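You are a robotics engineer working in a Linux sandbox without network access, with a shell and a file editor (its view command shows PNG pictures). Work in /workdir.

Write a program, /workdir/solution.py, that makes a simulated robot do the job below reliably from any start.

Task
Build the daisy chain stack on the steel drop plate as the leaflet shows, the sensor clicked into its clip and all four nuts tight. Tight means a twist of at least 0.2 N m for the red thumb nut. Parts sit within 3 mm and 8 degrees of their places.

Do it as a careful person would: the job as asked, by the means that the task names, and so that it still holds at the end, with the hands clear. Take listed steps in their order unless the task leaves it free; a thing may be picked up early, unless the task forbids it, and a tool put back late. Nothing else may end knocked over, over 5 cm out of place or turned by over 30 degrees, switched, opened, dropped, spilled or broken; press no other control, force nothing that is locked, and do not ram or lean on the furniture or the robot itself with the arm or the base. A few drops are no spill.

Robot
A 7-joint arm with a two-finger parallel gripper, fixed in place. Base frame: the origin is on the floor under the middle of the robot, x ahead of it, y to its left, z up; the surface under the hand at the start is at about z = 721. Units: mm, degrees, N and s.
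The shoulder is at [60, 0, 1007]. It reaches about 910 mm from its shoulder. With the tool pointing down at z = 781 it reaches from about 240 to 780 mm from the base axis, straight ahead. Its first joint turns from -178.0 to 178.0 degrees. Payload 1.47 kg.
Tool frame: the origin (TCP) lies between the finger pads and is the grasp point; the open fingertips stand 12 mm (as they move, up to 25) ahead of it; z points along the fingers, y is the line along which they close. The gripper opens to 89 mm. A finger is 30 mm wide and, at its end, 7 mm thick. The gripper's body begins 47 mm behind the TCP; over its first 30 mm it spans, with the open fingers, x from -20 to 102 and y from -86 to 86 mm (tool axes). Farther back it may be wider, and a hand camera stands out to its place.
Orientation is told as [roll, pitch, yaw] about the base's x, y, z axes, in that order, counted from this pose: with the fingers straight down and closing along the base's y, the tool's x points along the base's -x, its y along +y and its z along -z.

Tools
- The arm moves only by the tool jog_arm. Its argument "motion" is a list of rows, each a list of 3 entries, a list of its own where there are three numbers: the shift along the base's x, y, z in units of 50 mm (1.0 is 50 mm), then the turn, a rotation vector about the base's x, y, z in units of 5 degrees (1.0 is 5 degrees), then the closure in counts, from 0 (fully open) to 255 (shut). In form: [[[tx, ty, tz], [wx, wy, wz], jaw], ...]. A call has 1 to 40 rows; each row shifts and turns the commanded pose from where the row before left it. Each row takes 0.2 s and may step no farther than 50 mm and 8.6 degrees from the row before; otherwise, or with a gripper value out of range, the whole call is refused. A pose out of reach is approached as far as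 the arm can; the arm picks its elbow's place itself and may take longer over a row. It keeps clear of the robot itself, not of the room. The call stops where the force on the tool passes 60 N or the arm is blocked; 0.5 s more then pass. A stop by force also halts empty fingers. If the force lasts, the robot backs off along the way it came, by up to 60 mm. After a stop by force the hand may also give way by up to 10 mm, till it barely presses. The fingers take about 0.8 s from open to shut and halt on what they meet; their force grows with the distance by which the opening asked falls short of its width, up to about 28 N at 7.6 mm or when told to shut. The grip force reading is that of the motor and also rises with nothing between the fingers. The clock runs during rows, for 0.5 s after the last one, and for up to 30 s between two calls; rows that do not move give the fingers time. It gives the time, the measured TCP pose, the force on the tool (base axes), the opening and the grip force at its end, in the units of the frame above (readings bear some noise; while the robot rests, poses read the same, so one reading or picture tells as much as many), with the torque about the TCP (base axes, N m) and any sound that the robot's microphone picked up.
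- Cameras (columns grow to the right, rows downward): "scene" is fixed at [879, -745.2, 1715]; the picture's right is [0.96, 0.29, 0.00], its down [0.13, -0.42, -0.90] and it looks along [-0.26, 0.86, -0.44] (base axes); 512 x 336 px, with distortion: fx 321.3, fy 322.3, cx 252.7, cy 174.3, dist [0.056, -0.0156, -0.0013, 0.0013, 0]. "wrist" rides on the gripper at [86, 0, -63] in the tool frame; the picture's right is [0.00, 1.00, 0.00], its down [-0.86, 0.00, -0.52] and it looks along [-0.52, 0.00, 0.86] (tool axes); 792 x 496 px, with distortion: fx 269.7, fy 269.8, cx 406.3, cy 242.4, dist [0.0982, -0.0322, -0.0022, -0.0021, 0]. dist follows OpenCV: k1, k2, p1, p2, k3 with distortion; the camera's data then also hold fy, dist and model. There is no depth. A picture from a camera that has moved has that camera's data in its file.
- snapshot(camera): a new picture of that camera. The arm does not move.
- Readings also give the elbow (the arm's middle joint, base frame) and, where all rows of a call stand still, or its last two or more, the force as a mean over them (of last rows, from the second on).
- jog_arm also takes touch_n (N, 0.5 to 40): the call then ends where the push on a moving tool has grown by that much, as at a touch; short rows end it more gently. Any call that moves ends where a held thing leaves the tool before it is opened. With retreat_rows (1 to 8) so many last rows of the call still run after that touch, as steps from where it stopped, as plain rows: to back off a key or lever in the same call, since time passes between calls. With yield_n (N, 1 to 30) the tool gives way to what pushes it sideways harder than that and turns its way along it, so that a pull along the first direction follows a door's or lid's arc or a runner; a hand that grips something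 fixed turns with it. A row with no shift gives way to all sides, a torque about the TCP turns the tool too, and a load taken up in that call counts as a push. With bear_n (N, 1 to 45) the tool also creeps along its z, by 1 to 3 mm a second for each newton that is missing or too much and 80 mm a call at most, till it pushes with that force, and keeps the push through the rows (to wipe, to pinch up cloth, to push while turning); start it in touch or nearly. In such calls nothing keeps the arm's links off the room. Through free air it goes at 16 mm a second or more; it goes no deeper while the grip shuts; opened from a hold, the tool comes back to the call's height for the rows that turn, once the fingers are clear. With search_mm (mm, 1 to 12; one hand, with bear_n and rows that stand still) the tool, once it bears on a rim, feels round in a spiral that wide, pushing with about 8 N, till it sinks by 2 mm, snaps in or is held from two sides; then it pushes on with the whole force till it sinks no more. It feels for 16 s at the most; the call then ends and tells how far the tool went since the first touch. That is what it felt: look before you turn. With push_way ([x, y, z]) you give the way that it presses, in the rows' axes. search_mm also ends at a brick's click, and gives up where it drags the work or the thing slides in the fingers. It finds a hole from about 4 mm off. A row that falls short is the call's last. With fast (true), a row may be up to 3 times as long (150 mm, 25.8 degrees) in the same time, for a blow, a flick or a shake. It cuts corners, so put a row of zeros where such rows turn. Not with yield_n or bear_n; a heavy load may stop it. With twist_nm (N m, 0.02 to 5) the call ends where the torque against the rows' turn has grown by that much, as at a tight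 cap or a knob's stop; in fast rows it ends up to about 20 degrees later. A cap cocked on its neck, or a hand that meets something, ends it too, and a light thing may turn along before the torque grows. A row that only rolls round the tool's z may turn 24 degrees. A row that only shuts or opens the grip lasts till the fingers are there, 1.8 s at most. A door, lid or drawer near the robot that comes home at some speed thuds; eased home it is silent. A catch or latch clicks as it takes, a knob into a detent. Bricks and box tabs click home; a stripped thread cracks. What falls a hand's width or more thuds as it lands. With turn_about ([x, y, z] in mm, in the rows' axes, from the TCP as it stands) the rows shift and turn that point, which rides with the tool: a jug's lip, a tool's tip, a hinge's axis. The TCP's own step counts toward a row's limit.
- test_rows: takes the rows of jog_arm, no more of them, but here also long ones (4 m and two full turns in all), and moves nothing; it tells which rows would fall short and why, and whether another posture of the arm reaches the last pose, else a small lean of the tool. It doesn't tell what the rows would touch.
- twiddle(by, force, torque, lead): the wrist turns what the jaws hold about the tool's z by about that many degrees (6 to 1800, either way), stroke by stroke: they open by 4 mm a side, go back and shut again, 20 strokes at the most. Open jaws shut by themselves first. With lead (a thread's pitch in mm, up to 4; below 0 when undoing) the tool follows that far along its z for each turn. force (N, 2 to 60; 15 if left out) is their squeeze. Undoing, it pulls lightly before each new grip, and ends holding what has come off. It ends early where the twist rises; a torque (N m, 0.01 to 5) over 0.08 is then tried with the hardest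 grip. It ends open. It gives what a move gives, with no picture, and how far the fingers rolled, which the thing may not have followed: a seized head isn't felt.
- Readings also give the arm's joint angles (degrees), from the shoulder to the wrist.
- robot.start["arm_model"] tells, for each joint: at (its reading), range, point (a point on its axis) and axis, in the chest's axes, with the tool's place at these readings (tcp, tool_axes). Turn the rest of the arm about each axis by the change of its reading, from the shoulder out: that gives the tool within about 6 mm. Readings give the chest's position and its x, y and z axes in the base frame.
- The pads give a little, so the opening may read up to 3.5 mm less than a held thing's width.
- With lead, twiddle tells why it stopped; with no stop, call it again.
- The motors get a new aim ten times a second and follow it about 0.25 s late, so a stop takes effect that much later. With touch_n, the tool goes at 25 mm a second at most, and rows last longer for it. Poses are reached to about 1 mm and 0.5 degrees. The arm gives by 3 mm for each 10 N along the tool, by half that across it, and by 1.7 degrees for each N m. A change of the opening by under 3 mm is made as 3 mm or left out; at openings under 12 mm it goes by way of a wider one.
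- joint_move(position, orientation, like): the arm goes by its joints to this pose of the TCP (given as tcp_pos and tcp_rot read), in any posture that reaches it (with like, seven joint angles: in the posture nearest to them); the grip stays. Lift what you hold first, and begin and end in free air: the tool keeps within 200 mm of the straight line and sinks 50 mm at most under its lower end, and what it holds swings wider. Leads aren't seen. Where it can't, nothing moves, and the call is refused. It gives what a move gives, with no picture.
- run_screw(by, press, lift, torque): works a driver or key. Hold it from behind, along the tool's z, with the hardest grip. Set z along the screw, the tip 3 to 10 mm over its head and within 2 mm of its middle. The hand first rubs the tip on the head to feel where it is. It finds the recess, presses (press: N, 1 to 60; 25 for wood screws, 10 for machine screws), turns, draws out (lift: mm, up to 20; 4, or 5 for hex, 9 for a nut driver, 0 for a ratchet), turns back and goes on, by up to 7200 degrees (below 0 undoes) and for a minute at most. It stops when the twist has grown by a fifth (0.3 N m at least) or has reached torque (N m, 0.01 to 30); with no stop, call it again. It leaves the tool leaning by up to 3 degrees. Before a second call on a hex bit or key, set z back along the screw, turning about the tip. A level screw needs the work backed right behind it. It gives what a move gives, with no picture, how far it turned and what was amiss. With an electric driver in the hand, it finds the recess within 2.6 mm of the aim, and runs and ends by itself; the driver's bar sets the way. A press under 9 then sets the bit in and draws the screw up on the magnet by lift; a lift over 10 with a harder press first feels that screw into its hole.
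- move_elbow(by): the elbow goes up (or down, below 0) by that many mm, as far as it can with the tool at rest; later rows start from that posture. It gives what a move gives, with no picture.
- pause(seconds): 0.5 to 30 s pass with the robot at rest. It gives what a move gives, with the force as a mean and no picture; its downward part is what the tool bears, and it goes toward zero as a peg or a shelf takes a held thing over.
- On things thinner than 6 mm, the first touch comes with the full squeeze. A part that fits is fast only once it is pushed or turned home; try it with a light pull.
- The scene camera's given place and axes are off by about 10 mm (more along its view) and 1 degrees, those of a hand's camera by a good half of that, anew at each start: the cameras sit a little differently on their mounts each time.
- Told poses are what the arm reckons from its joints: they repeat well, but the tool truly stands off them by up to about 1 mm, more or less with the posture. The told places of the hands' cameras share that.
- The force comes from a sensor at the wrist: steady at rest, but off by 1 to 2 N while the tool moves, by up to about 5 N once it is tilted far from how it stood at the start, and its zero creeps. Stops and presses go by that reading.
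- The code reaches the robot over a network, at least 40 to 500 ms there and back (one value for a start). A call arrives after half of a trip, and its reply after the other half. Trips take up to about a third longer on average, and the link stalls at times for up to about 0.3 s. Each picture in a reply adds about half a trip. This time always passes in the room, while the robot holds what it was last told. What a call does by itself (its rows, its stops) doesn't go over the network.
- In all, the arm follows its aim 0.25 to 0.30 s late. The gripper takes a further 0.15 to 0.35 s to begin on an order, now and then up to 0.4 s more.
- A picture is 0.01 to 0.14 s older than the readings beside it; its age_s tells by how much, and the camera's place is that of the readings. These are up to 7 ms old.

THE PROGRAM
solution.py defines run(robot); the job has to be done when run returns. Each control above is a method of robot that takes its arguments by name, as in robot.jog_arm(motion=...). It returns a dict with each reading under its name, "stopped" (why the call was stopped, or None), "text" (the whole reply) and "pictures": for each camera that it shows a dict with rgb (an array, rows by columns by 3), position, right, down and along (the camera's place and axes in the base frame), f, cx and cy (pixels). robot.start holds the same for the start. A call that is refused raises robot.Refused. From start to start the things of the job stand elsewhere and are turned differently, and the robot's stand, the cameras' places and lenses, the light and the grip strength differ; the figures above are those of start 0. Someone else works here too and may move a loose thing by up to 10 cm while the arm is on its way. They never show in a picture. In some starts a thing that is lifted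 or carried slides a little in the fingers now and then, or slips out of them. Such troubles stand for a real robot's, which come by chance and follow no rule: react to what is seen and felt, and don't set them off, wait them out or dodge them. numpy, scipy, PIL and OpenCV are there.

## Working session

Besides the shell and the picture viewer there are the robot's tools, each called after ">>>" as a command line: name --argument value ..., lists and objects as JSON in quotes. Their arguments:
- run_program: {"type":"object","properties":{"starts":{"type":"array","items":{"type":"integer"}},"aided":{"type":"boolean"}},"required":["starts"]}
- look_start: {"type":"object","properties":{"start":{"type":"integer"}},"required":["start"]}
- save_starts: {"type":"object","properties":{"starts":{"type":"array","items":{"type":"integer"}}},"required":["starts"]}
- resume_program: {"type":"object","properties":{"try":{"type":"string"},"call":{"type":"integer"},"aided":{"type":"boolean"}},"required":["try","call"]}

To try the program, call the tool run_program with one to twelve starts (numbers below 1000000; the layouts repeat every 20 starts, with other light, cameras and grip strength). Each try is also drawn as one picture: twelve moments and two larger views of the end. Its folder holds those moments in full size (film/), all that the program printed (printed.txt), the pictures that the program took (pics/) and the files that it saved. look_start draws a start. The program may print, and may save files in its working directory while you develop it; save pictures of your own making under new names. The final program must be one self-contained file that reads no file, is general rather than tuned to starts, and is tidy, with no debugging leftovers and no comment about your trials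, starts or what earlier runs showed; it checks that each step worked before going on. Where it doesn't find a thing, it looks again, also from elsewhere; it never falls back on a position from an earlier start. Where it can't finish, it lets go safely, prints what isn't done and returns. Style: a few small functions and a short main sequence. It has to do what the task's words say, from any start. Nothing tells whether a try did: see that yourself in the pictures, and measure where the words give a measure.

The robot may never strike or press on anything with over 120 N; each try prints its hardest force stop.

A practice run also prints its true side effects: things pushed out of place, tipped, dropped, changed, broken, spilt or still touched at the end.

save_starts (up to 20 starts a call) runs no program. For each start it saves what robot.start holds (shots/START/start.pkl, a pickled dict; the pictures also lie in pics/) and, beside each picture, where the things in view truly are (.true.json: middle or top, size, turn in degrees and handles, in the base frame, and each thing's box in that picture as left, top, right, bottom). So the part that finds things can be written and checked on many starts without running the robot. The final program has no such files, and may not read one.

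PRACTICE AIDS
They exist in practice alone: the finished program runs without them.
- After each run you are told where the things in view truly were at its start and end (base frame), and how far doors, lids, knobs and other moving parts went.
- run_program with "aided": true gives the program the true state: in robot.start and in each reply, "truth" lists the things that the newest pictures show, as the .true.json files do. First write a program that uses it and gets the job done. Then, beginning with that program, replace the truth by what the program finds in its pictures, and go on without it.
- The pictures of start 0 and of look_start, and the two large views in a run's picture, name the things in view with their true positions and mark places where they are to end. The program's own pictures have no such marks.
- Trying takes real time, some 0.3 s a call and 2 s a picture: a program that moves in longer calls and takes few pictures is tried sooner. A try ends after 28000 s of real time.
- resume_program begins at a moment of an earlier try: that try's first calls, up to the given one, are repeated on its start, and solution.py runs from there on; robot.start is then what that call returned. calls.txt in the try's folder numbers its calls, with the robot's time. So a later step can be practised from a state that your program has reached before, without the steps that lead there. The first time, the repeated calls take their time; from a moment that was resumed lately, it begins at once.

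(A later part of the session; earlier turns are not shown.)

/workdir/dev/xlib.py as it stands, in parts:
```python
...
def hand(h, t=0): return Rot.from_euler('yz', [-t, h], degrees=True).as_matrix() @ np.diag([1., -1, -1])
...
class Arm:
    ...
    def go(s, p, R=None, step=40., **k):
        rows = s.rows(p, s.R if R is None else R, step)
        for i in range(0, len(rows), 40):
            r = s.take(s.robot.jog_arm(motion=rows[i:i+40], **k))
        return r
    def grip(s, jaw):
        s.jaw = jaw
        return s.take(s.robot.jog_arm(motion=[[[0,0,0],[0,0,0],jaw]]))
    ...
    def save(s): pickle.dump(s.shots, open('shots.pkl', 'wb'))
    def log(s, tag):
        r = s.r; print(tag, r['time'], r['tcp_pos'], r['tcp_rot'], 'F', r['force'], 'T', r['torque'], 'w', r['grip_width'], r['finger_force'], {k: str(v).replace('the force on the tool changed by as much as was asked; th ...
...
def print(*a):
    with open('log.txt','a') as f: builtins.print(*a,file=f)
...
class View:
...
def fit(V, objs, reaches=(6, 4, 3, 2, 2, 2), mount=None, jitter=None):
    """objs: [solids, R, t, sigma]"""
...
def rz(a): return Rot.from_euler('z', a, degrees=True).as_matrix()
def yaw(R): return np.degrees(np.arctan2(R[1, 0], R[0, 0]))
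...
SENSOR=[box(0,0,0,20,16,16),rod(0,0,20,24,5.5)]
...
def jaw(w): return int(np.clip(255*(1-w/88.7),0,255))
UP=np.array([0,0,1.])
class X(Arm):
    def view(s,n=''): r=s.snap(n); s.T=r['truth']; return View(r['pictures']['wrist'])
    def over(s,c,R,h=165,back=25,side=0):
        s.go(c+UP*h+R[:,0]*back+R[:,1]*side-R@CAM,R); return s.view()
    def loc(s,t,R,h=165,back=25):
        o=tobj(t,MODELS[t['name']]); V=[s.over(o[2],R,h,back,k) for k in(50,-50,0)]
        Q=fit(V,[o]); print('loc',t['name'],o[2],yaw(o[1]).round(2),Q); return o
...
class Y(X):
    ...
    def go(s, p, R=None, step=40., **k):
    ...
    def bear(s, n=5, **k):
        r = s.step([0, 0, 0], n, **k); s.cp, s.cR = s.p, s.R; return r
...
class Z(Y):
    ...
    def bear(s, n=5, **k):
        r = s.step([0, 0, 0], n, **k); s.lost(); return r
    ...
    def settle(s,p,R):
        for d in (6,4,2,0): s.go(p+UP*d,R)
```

```bash
cd /workdir; grep -vE '^(at|grip|chest|elbow|joint|tcp_|force|torque|grip_w|finger_f|time)' runs/006*/log.txt | sed "s/; the commanded pose is now the measured one//; s/'stops so far': '1, the hardest at 60 N'//"
```

```text
loc steel drop plate [363.56 383.26 720.51] -44.53 [[0.44 0.47 0.47]]
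loc red thumb nut [522.69 319.18 726.38] 55.0 [[0.56 0.58 0.69]]
off [ 0.46  0.63 29.5 ]
nut above 329.5 [291.7, 412.7, 813.7] [0.1, 0.0, -119.1] F [0.3, 0.2, 0.0] T [-0.03, 0.04, 0.01] w 23.6 28.3 {}
nut touch 331.4 [291.3, 412.7, 809.2] [0.1, 0.0, -119.1] F [0.0, 0.4, 0.3] T [-0.09, 0.03, 0.02] w 23.6 27.7 {, 'stopped in row 6': 'touch'}
    [-0.33  0.   59.19] 9.8
[([292.0, 413.0, 788.0], 76.0, 0, [780.0, 795.0]), ([364.0, 383.0, 751.0], -44.0, 0, [721.0, 782.0])]
tw 394.5 [292.0, 413.4, 806.0] [0.5, -0.3, 80.1] F [-0.1, 0.1, 0.2] T [-0.03, -0.01, 0.01] w 35.9 0.1 {'mean force': '[-0.13, 0.06, 0.04]', , 'fingers rolled': '1060.0', 'strokes': '7'}
    [-0.2   0.06 55.99] 161.1
[([292.0, 413.0, 785.0], 95.0, 0, [777.0, 792.0]), ([364.0, 383.0, 751.0], -44.0, 0, [721.0, 782.0])]
tw 456.9 [291.6, 412.7, 804.9] [0.2, -0.7, 79.8] F [-0.5, 0.1, 0.4] T [-0.02, -0.07, 0.0] w 35.9 0.0 {'mean force': '[-0.62, 0.08, 0.34]', , 'fingers rolled': '900.0', 'strokes': '6'}
    [-0.42 -0.46 54.88] 161.3
[([292.0, 413.0, 782.0], -85.0, 0, [775.0, 790.0]), ([364.0, 383.0, 751.0], -44.0, 0, [721.0, 782.0])]
tw 492.1 [291.7, 413.0, 804.4] [-0.1, 0.6, -79.9] F [-0.1, 0.0, -0.1] T [0.0, -0.01, 0.0] w 36.5 0.0 {'mean force': '[-0.2, -0.03, -0.14]', , 'fingers rolled': '206.0', 'strokes': '4'}
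    [-0.38  0.67 54.39] -28.8
[([292.0, 413.0, 782.0], 60.0, 0, [774.0, 789.0]), ([364.0, 383.0, 751.0], -44.0, 0, [721.0, 782.0])]
mean force: [-0.2, -0.03, -0.14]
stops so far: 1, the hardest at 60 N
fingers rolled: 206.0
strokes: 4
stopped: the twist at the wrist rose to the torque asked for
regrip 496.7 [291.6, 413.3, 804.8] [-0.2, 0.2, -119.4] F [-1.3, 0.3, 0.0] T [-0.08, -0.13, 0.07] w 24.3 28.3 {'mean force': '[-0.64, 0.02, 0.07]', }
twist 501.6 [291.3, 413.3, 804.7] [0.0, 0.0, -139.3] F [0.0, -0.4, 0.6] T [-0.02, -0.03, -0.03] w 23.9 27.3 {, 'stopped in row 14': 'the torque grew by the amount asked'}
[([292.0, 413.0, 782.0], 59.0, 0, [774.0, 789.0]), ([364.0, 383.0, 751.0], -44.0, 0, [721.0, 782.0])]
twist 502.9 [291.3, 413.3, 804.7] [0.1, 0.0, -139.6] F [-0.4, 0.4, -0.3] T [-0.03, -0.05, -0.06] w 23.9 27.8 {, 'stopped in row 3': 'the torque grew by the amount asked'}
[([292.0, 413.0, 782.0], 59.0, 0, [774.0, 789.0]), ([364.0, 383.0, 751.0], -44.0, 0, [721.0, 782.0])]
loc steel drop plate [363.53 383.   720.42] -44.42 [[0.42 0.42 0.45]]
loc red thumb nut [263.1  258.76 720.83] -124.0 [[0.5  0.62 0.65]]
off [ 0.39  0.29 29.2 ]
nut above 529.0 [332.1, 454.0, 814.4] [-0.1, 0.2, 28.8] F [-0.1, 0.6, -0.1] T [-0.1, -0.02, 0.0] w 23.6 28.0 {}
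nut touch 530.7 [332.4, 454.8, 811.9] [0.2, -0.2, 28.8] F [-0.5, 0.4, 0.1] T [-0.07, -0.05, 0.0] w 23.9 27.7 {, 'stopped in row 5': 'touch'}
    [-0.31  0.64 62.28] -136.5
[([292.0, 412.0, 782.0], 59.0, 0, [774.0, 789.0]), ([332.0, 454.0, 790.0], 41.0, 0, [783.0, 798.0]), ([363.0, 383.0, 751.0], -44.0, 0, [721.0, 782.0])]
roll 533.5 [331.7, 453.6, 809.1] [0.2, 0.0, -71.3] F [-2.5, -2.1, 3.1] T [-0.01, -0.01, 0.02] w 23.9 27.4 {}
    [-0.74 -0.11 59.48] -43.5
[([292.0, 412.0, 782.0], 59.0, 0, [774.0, 789.0]), ([332.0, 454.0, 787.0], -59.0, 0, [780.0, 795.0]), ([363.0, 383.0, 751.0], -44.0, 0, [721.0, 782.0])]
roll 536.3 [331.0, 454.3, 808.8] [0.2, -0.2, -171.3] F [-3.2, -0.4, 4.1] T [-0.12, -0.02, 0.02] w 23.9 27.9 {}
    [-1.11  0.13 59.18] 50.0
[([292.0, 412.0, 782.0], 59.0, 0, [774.0, 789.0]), ([332.0, 454.0, 787.0], -158.0, 0, [780.0, 795.0]), ([363.0, 383.0, 751.0], -44.0, 0, [721.0, 782.0])]
roll 539.0 [331.7, 455.1, 808.5] [0.1, 0.0, 88.7] F [-2.0, 1.2, 2.5] T [0.02, 0.08, 0.02] w 23.9 28.3 {}
    [-0.77  0.6  58.88] 143.2
[([292.0, 412.0, 782.0], 59.0, 0, [774.0, 789.0]), ([332.0, 454.0, 787.0], 102.0, 0, [779.0, 794.0]), ([363.0, 383.0, 751.0], -44.0, 0, [721.0, 782.0])]
pull 540.9 [331.8, 455.1, 808.6] [0.4, -0.1, 88.5] F [-0.5, 3.2, -0.3] T [0.03, 0.13, -0.03] w 23.9 27.8 {, 'stopped in row 6': 'touch'}
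    [-0.82  0.66 58.98] 143.2
[([292.0, 412.0, 782.0], 59.0, 0, [774.0, 789.0]), ([332.0, 454.0, 787.0], 102.0, 0, [779.0, 794.0]), ([363.0, 383.0, 751.0], -44.0, 0, [721.0, 782.0])]
tw 601.4 [332.1, 454.4, 807.3] [0.7, -0.1, 59.3] F [-0.4, 0.4, 0.2] T [-0.07, -0.05, 0.0] w 35.9 0.1 {'mean force': '[-0.52, 0.32, 0.16]', , 'fingers rolled': '930.0', 'strokes': '6'}
    [-0.79  0.18 57.68] 174.3
[([292.0, 412.0, 782.0], 59.0, 0, [774.0, 789.0]), ([332.0, 454.0, 784.0], -106.0, 0, [777.0, 792.0]), ([364.0, 383.0, 751.0], -44.0, 0, [721.0, 782.0])]
tw 663.0 [332.1, 454.4, 805.1] [0.4, -0.3, 58.4] F [-0.2, 0.1, 0.3] T [-0.02, -0.02, -0.01] w 35.9 0.0 {'mean force': '[-0.33, -0.01, 0.26]', , 'fingers rolled': '900.0', 'strokes': '6'}
    [-0.61  0.2  55.48] 176.4
[([292.0, 412.0, 782.0], 59.0, 0, [774.0, 789.0]), ([332.0, 454.0, 782.0], 74.0, 0, [774.0, 789.0]), ([364.0, 383.0, 751.0], -44.0, 0, [721.0, 782.0])]
tw 736.0 [331.3, 454.9, 803.7] [0.3, -0.3, 143.4] F [-0.8, -0.3, -0.2] T [0.04, -0.1, -0.01] w 35.9 0.0 {'mean force': '[-0.61, -0.35, -0.09]', , 'fingers rolled': '617.0', 'strokes': '8'}
    [-1.01  0.53 54.08] 92.4
[([292.0, 412.0, 782.0], 59.0, 0, [774.0, 789.0]), ([332.0, 454.0, 782.0], 11.0, 0, [774.0, 789.0]), ([364.0, 383.0, 751.0], -44.0, 0, [721.0, 782.0])]
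mean force: [-0.61, -0.35, -0.09]
stops so far: 1, the hardest at 60 N
fingers rolled: 617.0
strokes: 8
stopped: the twist at the wrist rose to the torque asked for
regrip 742.0 [331.9, 454.5, 803.9] [0.2, -0.1, -120.6] F [1.2, -1.1, 0.3] T [-0.01, -0.09, 0.04] w 23.9 28.6 {'mean force': '[0.38, -0.53, 0.15]', }
twist 744.5 [331.9, 454.5, 803.9] [0.3, 0.0, -127.0] F [1.2, -0.7, -0.2] T [-0.03, 0.01, 0.01] w 23.9 28.3 {, 'stopped in row 6': 'the torque grew by the amount asked'}
[([292.0, 412.0, 782.0], 59.0, 0, [774.0, 789.0]), ([332.0, 454.0, 782.0], 11.0, 0, [774.0, 789.0]), ([364.0, 383.0, 751.0], -44.0, 0, [721.0, 782.0])]
twist 745.7 [332.0, 454.5, 803.9] [0.3, 0.0, -127.8] F [-0.1, -0.3, -0.5] T [0.0, -0.04, -0.07] w 23.9 28.2 {, 'stopped in row 3': 'the torque grew by the amount asked'}
[([292.0, 412.0, 782.0], 59.0, 0, [774.0, 789.0]), ([332.0, 454.0, 782.0], 10.0, 0, [774.0, 789.0]), ([364.0, 383.0, 751.0], -44.0, 0, [721.0, 782.0])]
loc steel drop plate [363.38 382.72 720.53] -44.32 [[0.41 0.43 0.43]]
loc red thumb nut [335.39 230.08 720.49] 4.0 [[0.49 0.59 0.65]]
off [-0.41 -0.22 29.1 ]
nut above 771.4 [372.1, 333.2, 814.0] [-0.1, -0.1, 16.7] F [-0.5, -0.2, -0.4] T [0.01, -0.06, 0.01] w 24.3 27.5 {}
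nut touch 773.1 [371.2, 334.0, 811.6] [-0.1, -0.3, 16.7] F [0.1, -2.0, -0.1] T [0.1, 0.0, -0.02] w 23.6 28.4 {, 'stopped in row 6': 'touch'}
    [ 0.01  0.09 61.97] -146.6
[([292.0, 412.0, 782.0], 59.0, 0, [774.0, 789.0]), ([332.0, 453.0, 782.0], 10.0, 0, [774.0, 789.0]), ([372.0, 334.0, 790.0], 152.0, 0, [782.0, 798.0]), ([363.0, 382.0, 751.0], -45.0, 0, [721.0, 782.0])]
roll 775.9 [371.4, 333.8, 809.6] [-0.1, -0.3, -83.1] F [-0.9, -1.2, 2.5] T [0.02, -0.01, 0.02] w 23.6 27.8 {}
    [-0.32 -0.78 59.97] -49.4
[([292.0, 412.0, 782.0], 59.0, 0, [774.0, 789.0]), ([332.0, 453.0, 782.0], 10.0, 0, [774.0, 789.0]), ([372.0, 333.0, 787.0], 52.0, 0, [780.0, 795.0]), ([363.0, 382.0, 751.0], -45.0, 0, [721.0, 782.0])]
roll 778.7 [371.3, 333.9, 809.3] [-0.1, -0.3, 176.8] F [-1.7, -0.3, 2.6] T [0.0, -0.07, 0.02] w 23.6 28.0 {}
    [-0.99 -0.04 59.67] 47.5
[([292.0, 412.0, 782.0], 59.0, 0, [774.0, 789.0]), ([332.0, 453.0, 782.0], 10.0, 0, [774.0, 789.0]), ([372.0, 333.0, 787.0], -48.0, 0, [780.0, 795.0]), ([363.0, 382.0, 751.0], -45.0, 0, [721.0, 782.0])]
roll 781.5 [371.4, 334.0, 809.1] [-0.1, -0.4, 76.7] F [-1.8, -1.0, 4.8] T [-0.02, 0.03, 0.03] w 23.6 27.7 {}
    [-0.15  0.56 59.47] 145.2
[([292.0, 412.0, 782.0], 59.0, 0, [774.0, 789.0]), ([332.0, 453.0, 782.0], 10.0, 0, [774.0, 789.0]), ([372.0, 333.0, 787.0], -148.0, 0, [779.0, 794.0]), ([363.0, 382.0, 751.0], -45.0, 0, [721.0, 782.0])]
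pull 782.7 [371.4, 334.0, 809.1] [0.0, -0.3, 76.6] F [-0.2, 0.4, 0.2] T [0.06, -0.01, -0.02] w 23.6 27.8 {, 'stopped in row 2': 'touch'}
    [-0.21  0.52 59.47] 145.2
[([292.0, 412.0, 782.0], 59.0, 0, [774.0, 789.0]), ([332.0, 453.0, 782.0], 10.0, 0, [774.0, 789.0]), ([372.0, 333.0, 787.0], -148.0, 0, [779.0, 794.0]), ([363.0, 382.0, 751.0], -45.0, 0, [721.0, 782.0])]
tw 844.6 [371.1, 334.1, 806.7] [-0.6, 0.2, 66.6] F [-0.6, -0.8, -0.3] T [0.11, -0.07, 0.0] w 35.9 0.3 {'mean force': '[-0.58, -0.66, -0.14]', , 'fingers rolled': '910.0', 'strokes': '6'}
    [-0.24  0.24 57.07] 160.7
[([292.0, 412.0, 782.0], 59.0, 0, [774.0, 789.0]), ([332.0, 453.0, 782.0], 10.0, 0, [774.0, 789.0]), ([372.0, 333.0, 784.0], 22.0, 0, [777.0, 792.0]), ([363.0, 382.0, 751.0], -45.0, 0, [721.0, 782.0])]
tw 905.9 [371.2, 333.1, 805.1] [-0.1, 1.0, 66.8] F [-0.7, -0.5, -0.3] T [0.06, -0.07, -0.01] w 35.9 0.1 {'mean force': '[-0.84, -0.38, -0.54]', , 'fingers rolled': '900.0', 'strokes': '6'}
    [-0.53 -1.03 55.46] 160.9
[([292.0, 412.0, 782.0], 59.0, 0, [774.0, 789.0]), ([332.0, 453.0, 782.0], 10.0, 0, [774.0, 789.0]), ([371.0, 333.0, 782.0], -158.0, 0, [774.0, 789.0]), ([363.0, 382.0, 751.0], -45.0, 0, [721.0, 782.0])]
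tw 966.3 [371.3, 333.9, 805.1] [0.8, 0.2, 162.7] F [-0.3, -0.4, -0.6] T [0.05, -0.03, -0.01] w 35.9 0.0 {'mean force': '[-0.38, -0.39, -0.42]', , 'fingers rolled': '420.0', 'strokes': '7'}
    [-0.85 -0.42 55.47] 64.8
[([292.0, 412.0, 782.0], 59.0, 0, [774.0, 789.0]), ([332.0, 453.0, 782.0], 10.0, 0, [774.0, 789.0]), ([371.0, 333.0, 782.0], 119.0, 0, [774.0, 789.0]), ([363.0, 382.0, 751.0], -45.0, 0, [721.0, 782.0])]
tw 1017.8 [370.9, 333.8, 805.3] [0.3, -0.2, 156.9] F [0.0, -0.7, -0.7] T [0.09, 0.03, -0.01] w 35.9 0.1 {'mean force': '[0.07, -0.62, -0.73]', , 'fingers rolled': '209.0', 'strokes': '7'}
    [-1.37 -0.16 55.67] 66.9
[([292.0, 412.0, 782.0], 59.0, 0, [774.0, 789.0]), ([332.0, 453.0, 782.0], 10.0, 0, [774.0, 789.0]), ([371.0, 333.0, 782.0], 116.0, 0, [774.0, 789.0]), ([363.0, 382.0, 751.0], -45.0, 0, [721.0, 782.0])]
mean force: [0.07, -0.62, -0.73]
stops so far: 1, the hardest at 60 N
fingers rolled: 209.0
strokes: 7
stopped: the twist at the wrist rose to the torque asked for
regrip 1023.2 [371.2, 333.7, 805.2] [0.1, -0.1, -132.7] F [1.5, -1.3, -0.4] T [-0.02, -0.06, -0.08] w 24.3 27.7 {'mean force': '[0.67, -0.99, -0.33]', }
twist 1026.2 [371.1, 333.7, 805.2] [0.1, -0.1, -142.6] F [-0.7, 0.0, -1.0] T [-0.02, -0.08, 0.07] w 23.9 27.8 {, 'stopped in row 8': 'the torque grew by the amount asked'}
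[([292.0, 412.0, 782.0], 59.0, 0, [774.0, 789.0]), ([332.0, 453.0, 782.0], 10.0, 0, [774.0, 789.0]), ([371.0, 333.0, 782.0], 116.0, 0, [774.0, 789.0]), ([363.0, 382.0, 751.0], -45.0, 0, [721.0, 782.0])]
twist 1027.5 [371.2, 333.7, 805.2] [0.1, -0.1, -143.8] F [0.2, -0.1, -0.3] T [0.05, 0.06, -0.02] w 23.9 28.0 {, 'stopped in row 3': 'the torque grew by the amount asked'}
[([292.0, 412.0, 782.0], 59.0, 0, [774.0, 789.0]), ([332.0, 453.0, 782.0], 10.0, 0, [774.0, 789.0]), ([371.0, 333.0, 782.0], 115.0, 0, [774.0, 789.0]), ([363.0, 382.0, 751.0], -45.0, 0, [721.0, 782.0])]
```

```bash
cd /workdir && cat dev/xlib.py > solution.py; cat >> solution.py <<'E'
def run(robot):
    a = Z(robot); View.mount=np.array([0.82,1.58,5.89,0.85,0.28,-0.31]); T=robot.start['truth']
    get=lambda n:[t for t in T if n in t['name']]
    print('t0',time.time())
    if a.p[0]<100:
        c=np.array([190,480,724.]); a.jaw=jaw(16)
        for h,ts in ((135,(0,-15,-25,-30,-35,-40)),(-45,(15,30,45,60,65,70,75))):
            a.go(c+UP*150,hand(h))
            for t in ts:
                R=hand(h,t); p=c-R[:,2]*25.2
                a.go(p+UP*40,R); a.go(p+UP*25,R,step=3,touch_n=4)
                if not a.r['stopped']: a.go(p-UP*2,R,step=1.5,touch_n=3)
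                print(t,'tip centre height',(a.p+a.R[:,2]*25.2-c),a.r['joint angles'],a.r['stopped'] and 1)
                a.go(p+UP*40,R)
        a.go(c+UP*150,hand(-45))
        for w in (0,14,24,32,40,50,60,70,89):
            a.grip(jaw(w)); a.view('w')
        a.save(); print('t1',time.time())
        return
    R=hand(47)
    pl=a.loc(get('drop')[0],R,200,60); z0=pl[2][2]
    t=get('sensor')[0]; Rs=rz(t['yaw'])@Rot.from_euler('y',90,degrees=True).as_matrix(); c=np.array(t['centre'])
    o=[SENSOR,Rs,c-Rs[:,2]*12,np.array([5,5,5,0,0,5.])]; R=hand(t['yaw'])
    V=[a.over(c,R,165,25,k) for k in(50,-50,0)]; print(fit(V,[o]),o[2],o[1][:,2])
    h=np.degrees(np.arctan2(o[1][1,2],o[1][0,2])); R=hand(h,-25)
    p=o[2]+o[1][:,2]*10+UP*0.5-R[:,2]*25.2
    a.jaw=jaw(34); a.go(p+UP*60,R); a.go(p+UP*20,R); a.go(p,R,step=4,touch_n=4); a.log('at'); a.grip(255); a.log('grip')
    Rh,th=a.R.T@o[1],(o[2]-a.p)@a.R
    a.go(p+UP*130,R); a.view('held')
    R=hand(-45,65); c=np.array([340,500,z0]); p=c-R@th
    a.go(p+UP*130,hand(-45,0)); a.go(p+UP*100,R); a.view('held'); a.go(p+UP*15,R); a.go(p-UP*3,R,step=2,touch_n=3); a.log('down'); print(a.p+a.R@th-c,a.R@Rh[:,2],a.r['joint angles'])
    a.grip(jaw(34)); a.go(p+UP*100,R); a.view(); print([t for t in a.T if 'sensor' in t['name']])
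    R=hand(45); o=[SENSOR,rz(45),c,np.array([5,5,5,0,0,5.])]
    V=[a.over(c,R,165,25,k) for k in(50,-50,0)]; print(fit(V,[o]),o[2],yaw(o[1]))
    R=hand(yaw(o[1])); p=o[2]+UP*35; a.go(p+UP*40,R); a.go(p,R,step=8); a.grip(255); a.log('grip'); off=(o[2]-a.p)@a.R; print(off); off[1]=0
    a.go(p+UP*80,R); a.view('held')
    R=hand(yaw(pl[1])+90); c=pl[2]+pl[1]@[78.75,0,0]; p=c-R@off
    a.go(p+UP*80,R); a.settle(p+UP*23,R)
    def rel(n): a.log(n); print('   ',(a.p+a.R@off-c)@pl[1])
    a.go(p+UP*13,R,step=1,touch_n=3); rel('touch'); a.view('held')
    a.bear(5,bear_n=8,search_mm=2); rel('search'); a.view('held')
    for f in (15,25,35,45):
        a.bear(5,bear_n=f); rel('bear%d'%f)
        if 'heard' in a.r: break
    a.go(a.cp+UP*1); rel('relax'); a.go(a.cp+UP*3,None,step=.5,touch_n=2); rel('pull')
    a.grip(jaw(34)); a.go(p+UP*100,R); a.view(); print([t for t in a.T if 'sensor' in t['name'] or 'drop' in t['name']])
    a.save(); print('t1',time.time())
E
```

```text
(no output)
```

>>> run_program --starts '[0,4]' --aided true

```text
start 0: the program ran to its end; ended at 86 s after 53 calls; force stops 0; side effects: none; picture: runs/007_start0/film.png
truly, at the start (base frame, mm): long brass spacer middle [501.0, 48.0, 733.0], turned -11.0 degrees; short silver spacer middle [384.0, 263.0, 727.0], turned -134.0 degrees; long brass spacer middle [672.0, 185.0, 733.0], turned 96.0 degrees; short silver spacer middle [521.0, 422.0, 727.0], turned 19.0 degrees; long brass spacer middle [669.0, 334.0, 733.0], turned 76.0 degrees; short silver spacer middle [505.0, 367.0, 727.0], turned 122.0 degrees; long brass spacer middle [390.0, 141.0, 733.0], turned -80.0 degrees; green daisy chain board middle [160.0, 468.0, 729.0], turned -82.0 degrees; blue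 daisy chain board middle [278.0, 623.0, 729.0], turned 11.0 degrees; red thumb nut middle [523.0, 319.0, 735.0], turned 55.0 degrees; red thumb nut middle [264.0, 258.0, 729.0], turned -124.0 degrees; red thumb nut middle [336.0, 230.0, 729.0], turned 4.0 degrees; red thumb nut middle [568.0, 243.0, 735.0], turned -75.0 degrees; purple shock sensor middle [404.0, 525.0, 729.0], turned -177.0 degrees; steel drop plate middle [360.0, 387.0, 751.0], turned -43.0 degrees
truly, at the end (base frame, mm): short silver spacer middle [575.0, 107.0, 727.0], turned 97.0 degrees; long brass spacer middle [501.0, 48.0, 733.0], turned -11.0 degrees; short silver spacer middle [384.0, 263.0, 727.0], turned -134.0 degrees; long brass spacer middle [672.0, 185.0, 733.0], turned 96.0 degrees; short silver spacer middle [521.0, 422.0, 727.0], turned 19.0 degrees; short silver spacer middle [505.0, 367.0, 727.0], turned 122.0 degrees; long brass spacer middle [390.0, 141.0, 733.0], turned -80.0 degrees; green daisy chain board middle [160.0, 468.0, 729.0], turned -82.0 degrees; blue daisy chain board middle [278.0, 623.0, 729.0], turned 11.0 degrees; red thumb nut middle [523.0, 319.0, 735.0], turned 55.0 degrees; red thumb nut middle [264.0, 258.0, 729.0], turned -124.0 degrees; red thumb nut middle [336.0, 230.0, 729.0], turned 4.0 degrees; red thumb nut middle [568.0, 243.0, 735.0], turned -75.0 degrees; purple shock sensor middle [417.0, 334.0, 747.0], turned 137.0 degrees; steel drop plate middle [359.0, 386.0, 751.0], turned -42.0 degrees; daisy chain stack leaflet middle [585.0, 604.0, 854.0], turned -45.0 degrees

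start 4: the program ran to its end; ended at 131 s after 73 calls; force stops 0; side effects: none; picture: runs/007_start4/film.png
truly, at the start (base frame, mm): short silver spacer middle [396.0, 295.0, 730.0], turned -89.0 degrees; long brass spacer middle [439.0, 541.0, 736.0], turned 90.0 degrees; short silver spacer middle [483.0, 193.0, 736.0], turned -99.0 degrees; long brass spacer middle [513.0, 536.0, 736.0], turned 78.0 degrees; short silver spacer middle [680.0, 295.0, 730.0], turned 30.0 degrees; long brass spacer middle [468.0, 464.0, 736.0], turned 104.0 degrees; short silver spacer middle [311.0, 337.0, 730.0], turned 126.0 degrees; long brass spacer middle [241.0, 354.0, 736.0], turned -178.0 degrees; green daisy chain board middle [313.0, 782.0, 732.0], turned 44.0 degrees; blue daisy chain board middle [247.0, 648.0, 732.0], turned -32.0 degrees; red thumb nut middle [500.0, 293.0, 737.0], turned -120.0 degrees; red thumb nut middle [720.0, 247.0, 731.0], turned 1.0 degrees; red thumb nut middle [532.0, 140.0, 731.0], turned 168.0 degrees; red thumb nut middle [336.0, 285.0, 731.0], turned -166.0 degrees; purple shock sensor middle [420.0, 624.0, 732.0], turned 70.0 degrees; steel drop plate middle [373.0, 451.0, 754.0], turned -46.0 degrees
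truly, at the end (base frame, mm): long brass spacer middle [439.0, 541.0, 736.0], turned 90.0 degrees; long brass spacer middle [241.0, 354.0, 736.0], turned -178.0 degrees; green daisy chain board middle [313.0, 782.0, 732.0], turned 44.0 degrees; blue daisy chain board middle [247.0, 648.0, 732.0], turned -32.0 degrees; purple shock sensor middle [420.0, 624.0, 732.0], turned 70.0 degrees; steel drop plate middle [373.0, 451.0, 754.0], turned -46.0 degrees; daisy chain stack leaflet middle [600.0, 670.0, 856.0], turned -46.0 degrees
```

```bash
cd /workdir; cat runs/007*/log.txt
```

```text
t0 1799033582.8202636
loc steel drop plate [359.14 387.4  720.79] -42.87 [[0.54 0.53 0.53]]
[[0.46 0.34 0.51]] [416.1  526.66 728.42] [-1.   -0.05 -0.  ]
at 19.2 [394.9, 526.4, 751.9] [-0.1, -24.7, 3.1] F [-0.4, -0.3, -0.2] T [0.05, -0.06, 0.01] w 34.0 0.0 
grip 20.6 [394.8, 526.4, 751.9] [-0.1, -24.7, 3.1] F [-0.2, -0.2, -0.1] T [0.04, -0.05, 0.01] w 16.0 28.4 {'mean force': '[-0.29, -0.17, -0.06]'}
down 36.7 [322.4, 515.0, 745.3] [0.5, 65.3, 135.4] F [-0.6, -1.8, -1.3] T [-0.08, -0.26, 0.21] w 16.0 27.7 {'stopped in row 8': 'touch'}
[-0.48 -1.08  3.22] [0. 0. 1.] [95.0, 80.1, -30.5, 47.9, -20.8, 95.9, 127.9]
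[{'name': 'purple shock sensor', 'centre': [339.0, 499.0, 733.0], 'size': [16.0, 16.0, 24.0], 'yaw': 135.0, 'tilt': 0, 'foot_top_z': [721.0, 745.0]}]
[[0.34 0.28 0.53]] [338.51 499.17 719.87] 46.60651677427702
grip 50.2 [338.2, 498.4, 752.9] [0.1, 0.3, -133.7] F [-0.1, 0.8, 0.1] T [-0.11, -0.01, 0.01] w 16.0 27.6 {'mean force': '[0.06, 0.7, 0.07]'}
[ 0.6  -0.36 33.03]
touch 59.0 [416.4, 333.8, 771.3] [-0.1, 0.1, -132.9] F [0.1, 0.1, 0.3] T [-0.07, 0.08, 0.0] w 16.0 28.5 {'stopped in row 8': 'touch'}
    [-0.37  0.33 17.48]
search 76.6 [416.3, 333.4, 768.2] [0.0, 1.0, -133.6] F [4.9, 3.8, 6.5] T [0.04, -0.14, 0.05] w 16.0 27.7 {'mean force': '[-1.42, -0.95, 7.71]', 'the tool went since the first touch': '[0.0, 0.0, -0.1]'}
    [-0.1   0.49 14.39]
bear15 78.4 [416.1, 333.5, 768.1] [0.1, 0.9, -132.7] F [1.8, 1.0, 15.0] T [-0.09, -0.06, 0.02] w 16.0 27.7 {'mean force': '[2.0, 1.29, 14.28]'}
    [-0.28  0.37 14.29]
bear25 80.0 [416.4, 333.4, 766.7] [0.1, 0.9, -132.7] F [-1.6, -2.9, 25.2] T [-0.1, 0.05, 0.01] w 16.0 28.1 {'mean force': '[-0.82, -1.97, 23.27]', 'heard': 'snap'}
    [ 0.01  0.5  12.89]
relax 80.9 [416.3, 333.4, 766.7] [0.1, 0.9, -132.5] F [-0.1, -1.2, 21.2] T [-0.09, 0.01, -0.09] w 16.0 27.7 
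    [-0.07  0.43 12.89]
pull 83.1 [416.3, 333.5, 766.7] [0.2, 0.9, -132.5] F [0.4, 0.5, 0.6] T [-0.08, 0.03, -0.01] w 16.0 27.7 {'stopped in row 6': 'touch'}
    [-0.08  0.5  12.89]
[{'name': 'purple shock sensor', 'centre': [417.0, 334.0, 747.0], 'size': [16.0, 16.0, 24.0], 'yaw': 137.0, 'tilt': 0, 'foot_top_z': [735.0, 759.0]}, {'name': 'steel drop plate', 'centre': [359.0, 386.0, 751.0], 'size': [192.0, 104.0, 61.0], 'yaw': -42.0, 'tilt': 0, 'foot_top_z': [721.0, 782.0]}]
t1 1799033684.8842306
t0 1799033582.8185956
0 tip centre height [-0.36  0.22 -1.  ] [77.0, 26.1, -2.1, 122.6, 2.2, 31.1, -61.8] None
-15 tip centre height [-0.19  0.37  2.63] [86.9, 30.8, -7.6, 113.0, -11.6, 45.3, -46.2] 1
-25 tip centre height [0.11 0.68 4.99] [90.6, 35.7, -8.1, 105.0, -17.5, 56.3, -39.8] 1
-30 tip centre height [-0.14  0.66  6.09] [91.8, 38.7, -7.8, 100.5, -20.0, 62.1, -37.4] 1
-35 tip centre height [-0.03  0.43  7.51] [93.1, 42.0, -7.5, 95.8, -22.2, 68.0, -35.6] 1
-40 tip centre height [0.02 0.41 8.34] [94.3, 45.6, -7.3, 90.9, -24.0, 73.9, -34.2] 1
15 tip centre height [-0.73 -0.68  2.78] [106.4, 34.4, -28.1, 112.8, 4.5, 45.4, 122.6] 1
30 tip centre height [0.29 0.47 6.32] [110.7, 43.3, -30.0, 100.5, -3.3, 60.3, 131.4] 1
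45 tip centre height [0.1  0.84 9.35] [106.9, 52.0, -22.6, 85.9, -14.3, 77.0, 139.6] 1
60 tip centre height [-0.48  0.62 11.52] [108.2, 65.8, -23.6, 68.1, -17.5, 94.1, 139.8] 1
65 tip centre height [-0.35  0.4  12.27] [108.2, 71.2, -24.1, 61.1, -18.7, 100.0, 139.2] 1
70 tip centre height [-0.25  1.25 12.82] [107.7, 77.3, -24.8, 52.7, -19.9, 106.3, 137.8] 1
75 tip centre height [-0.93  1.3  23.35] [107.3, 83.0, -26.1, 43.7, -21.6, 113.4, 135.5] 1
t1 1799033674.3272176
```

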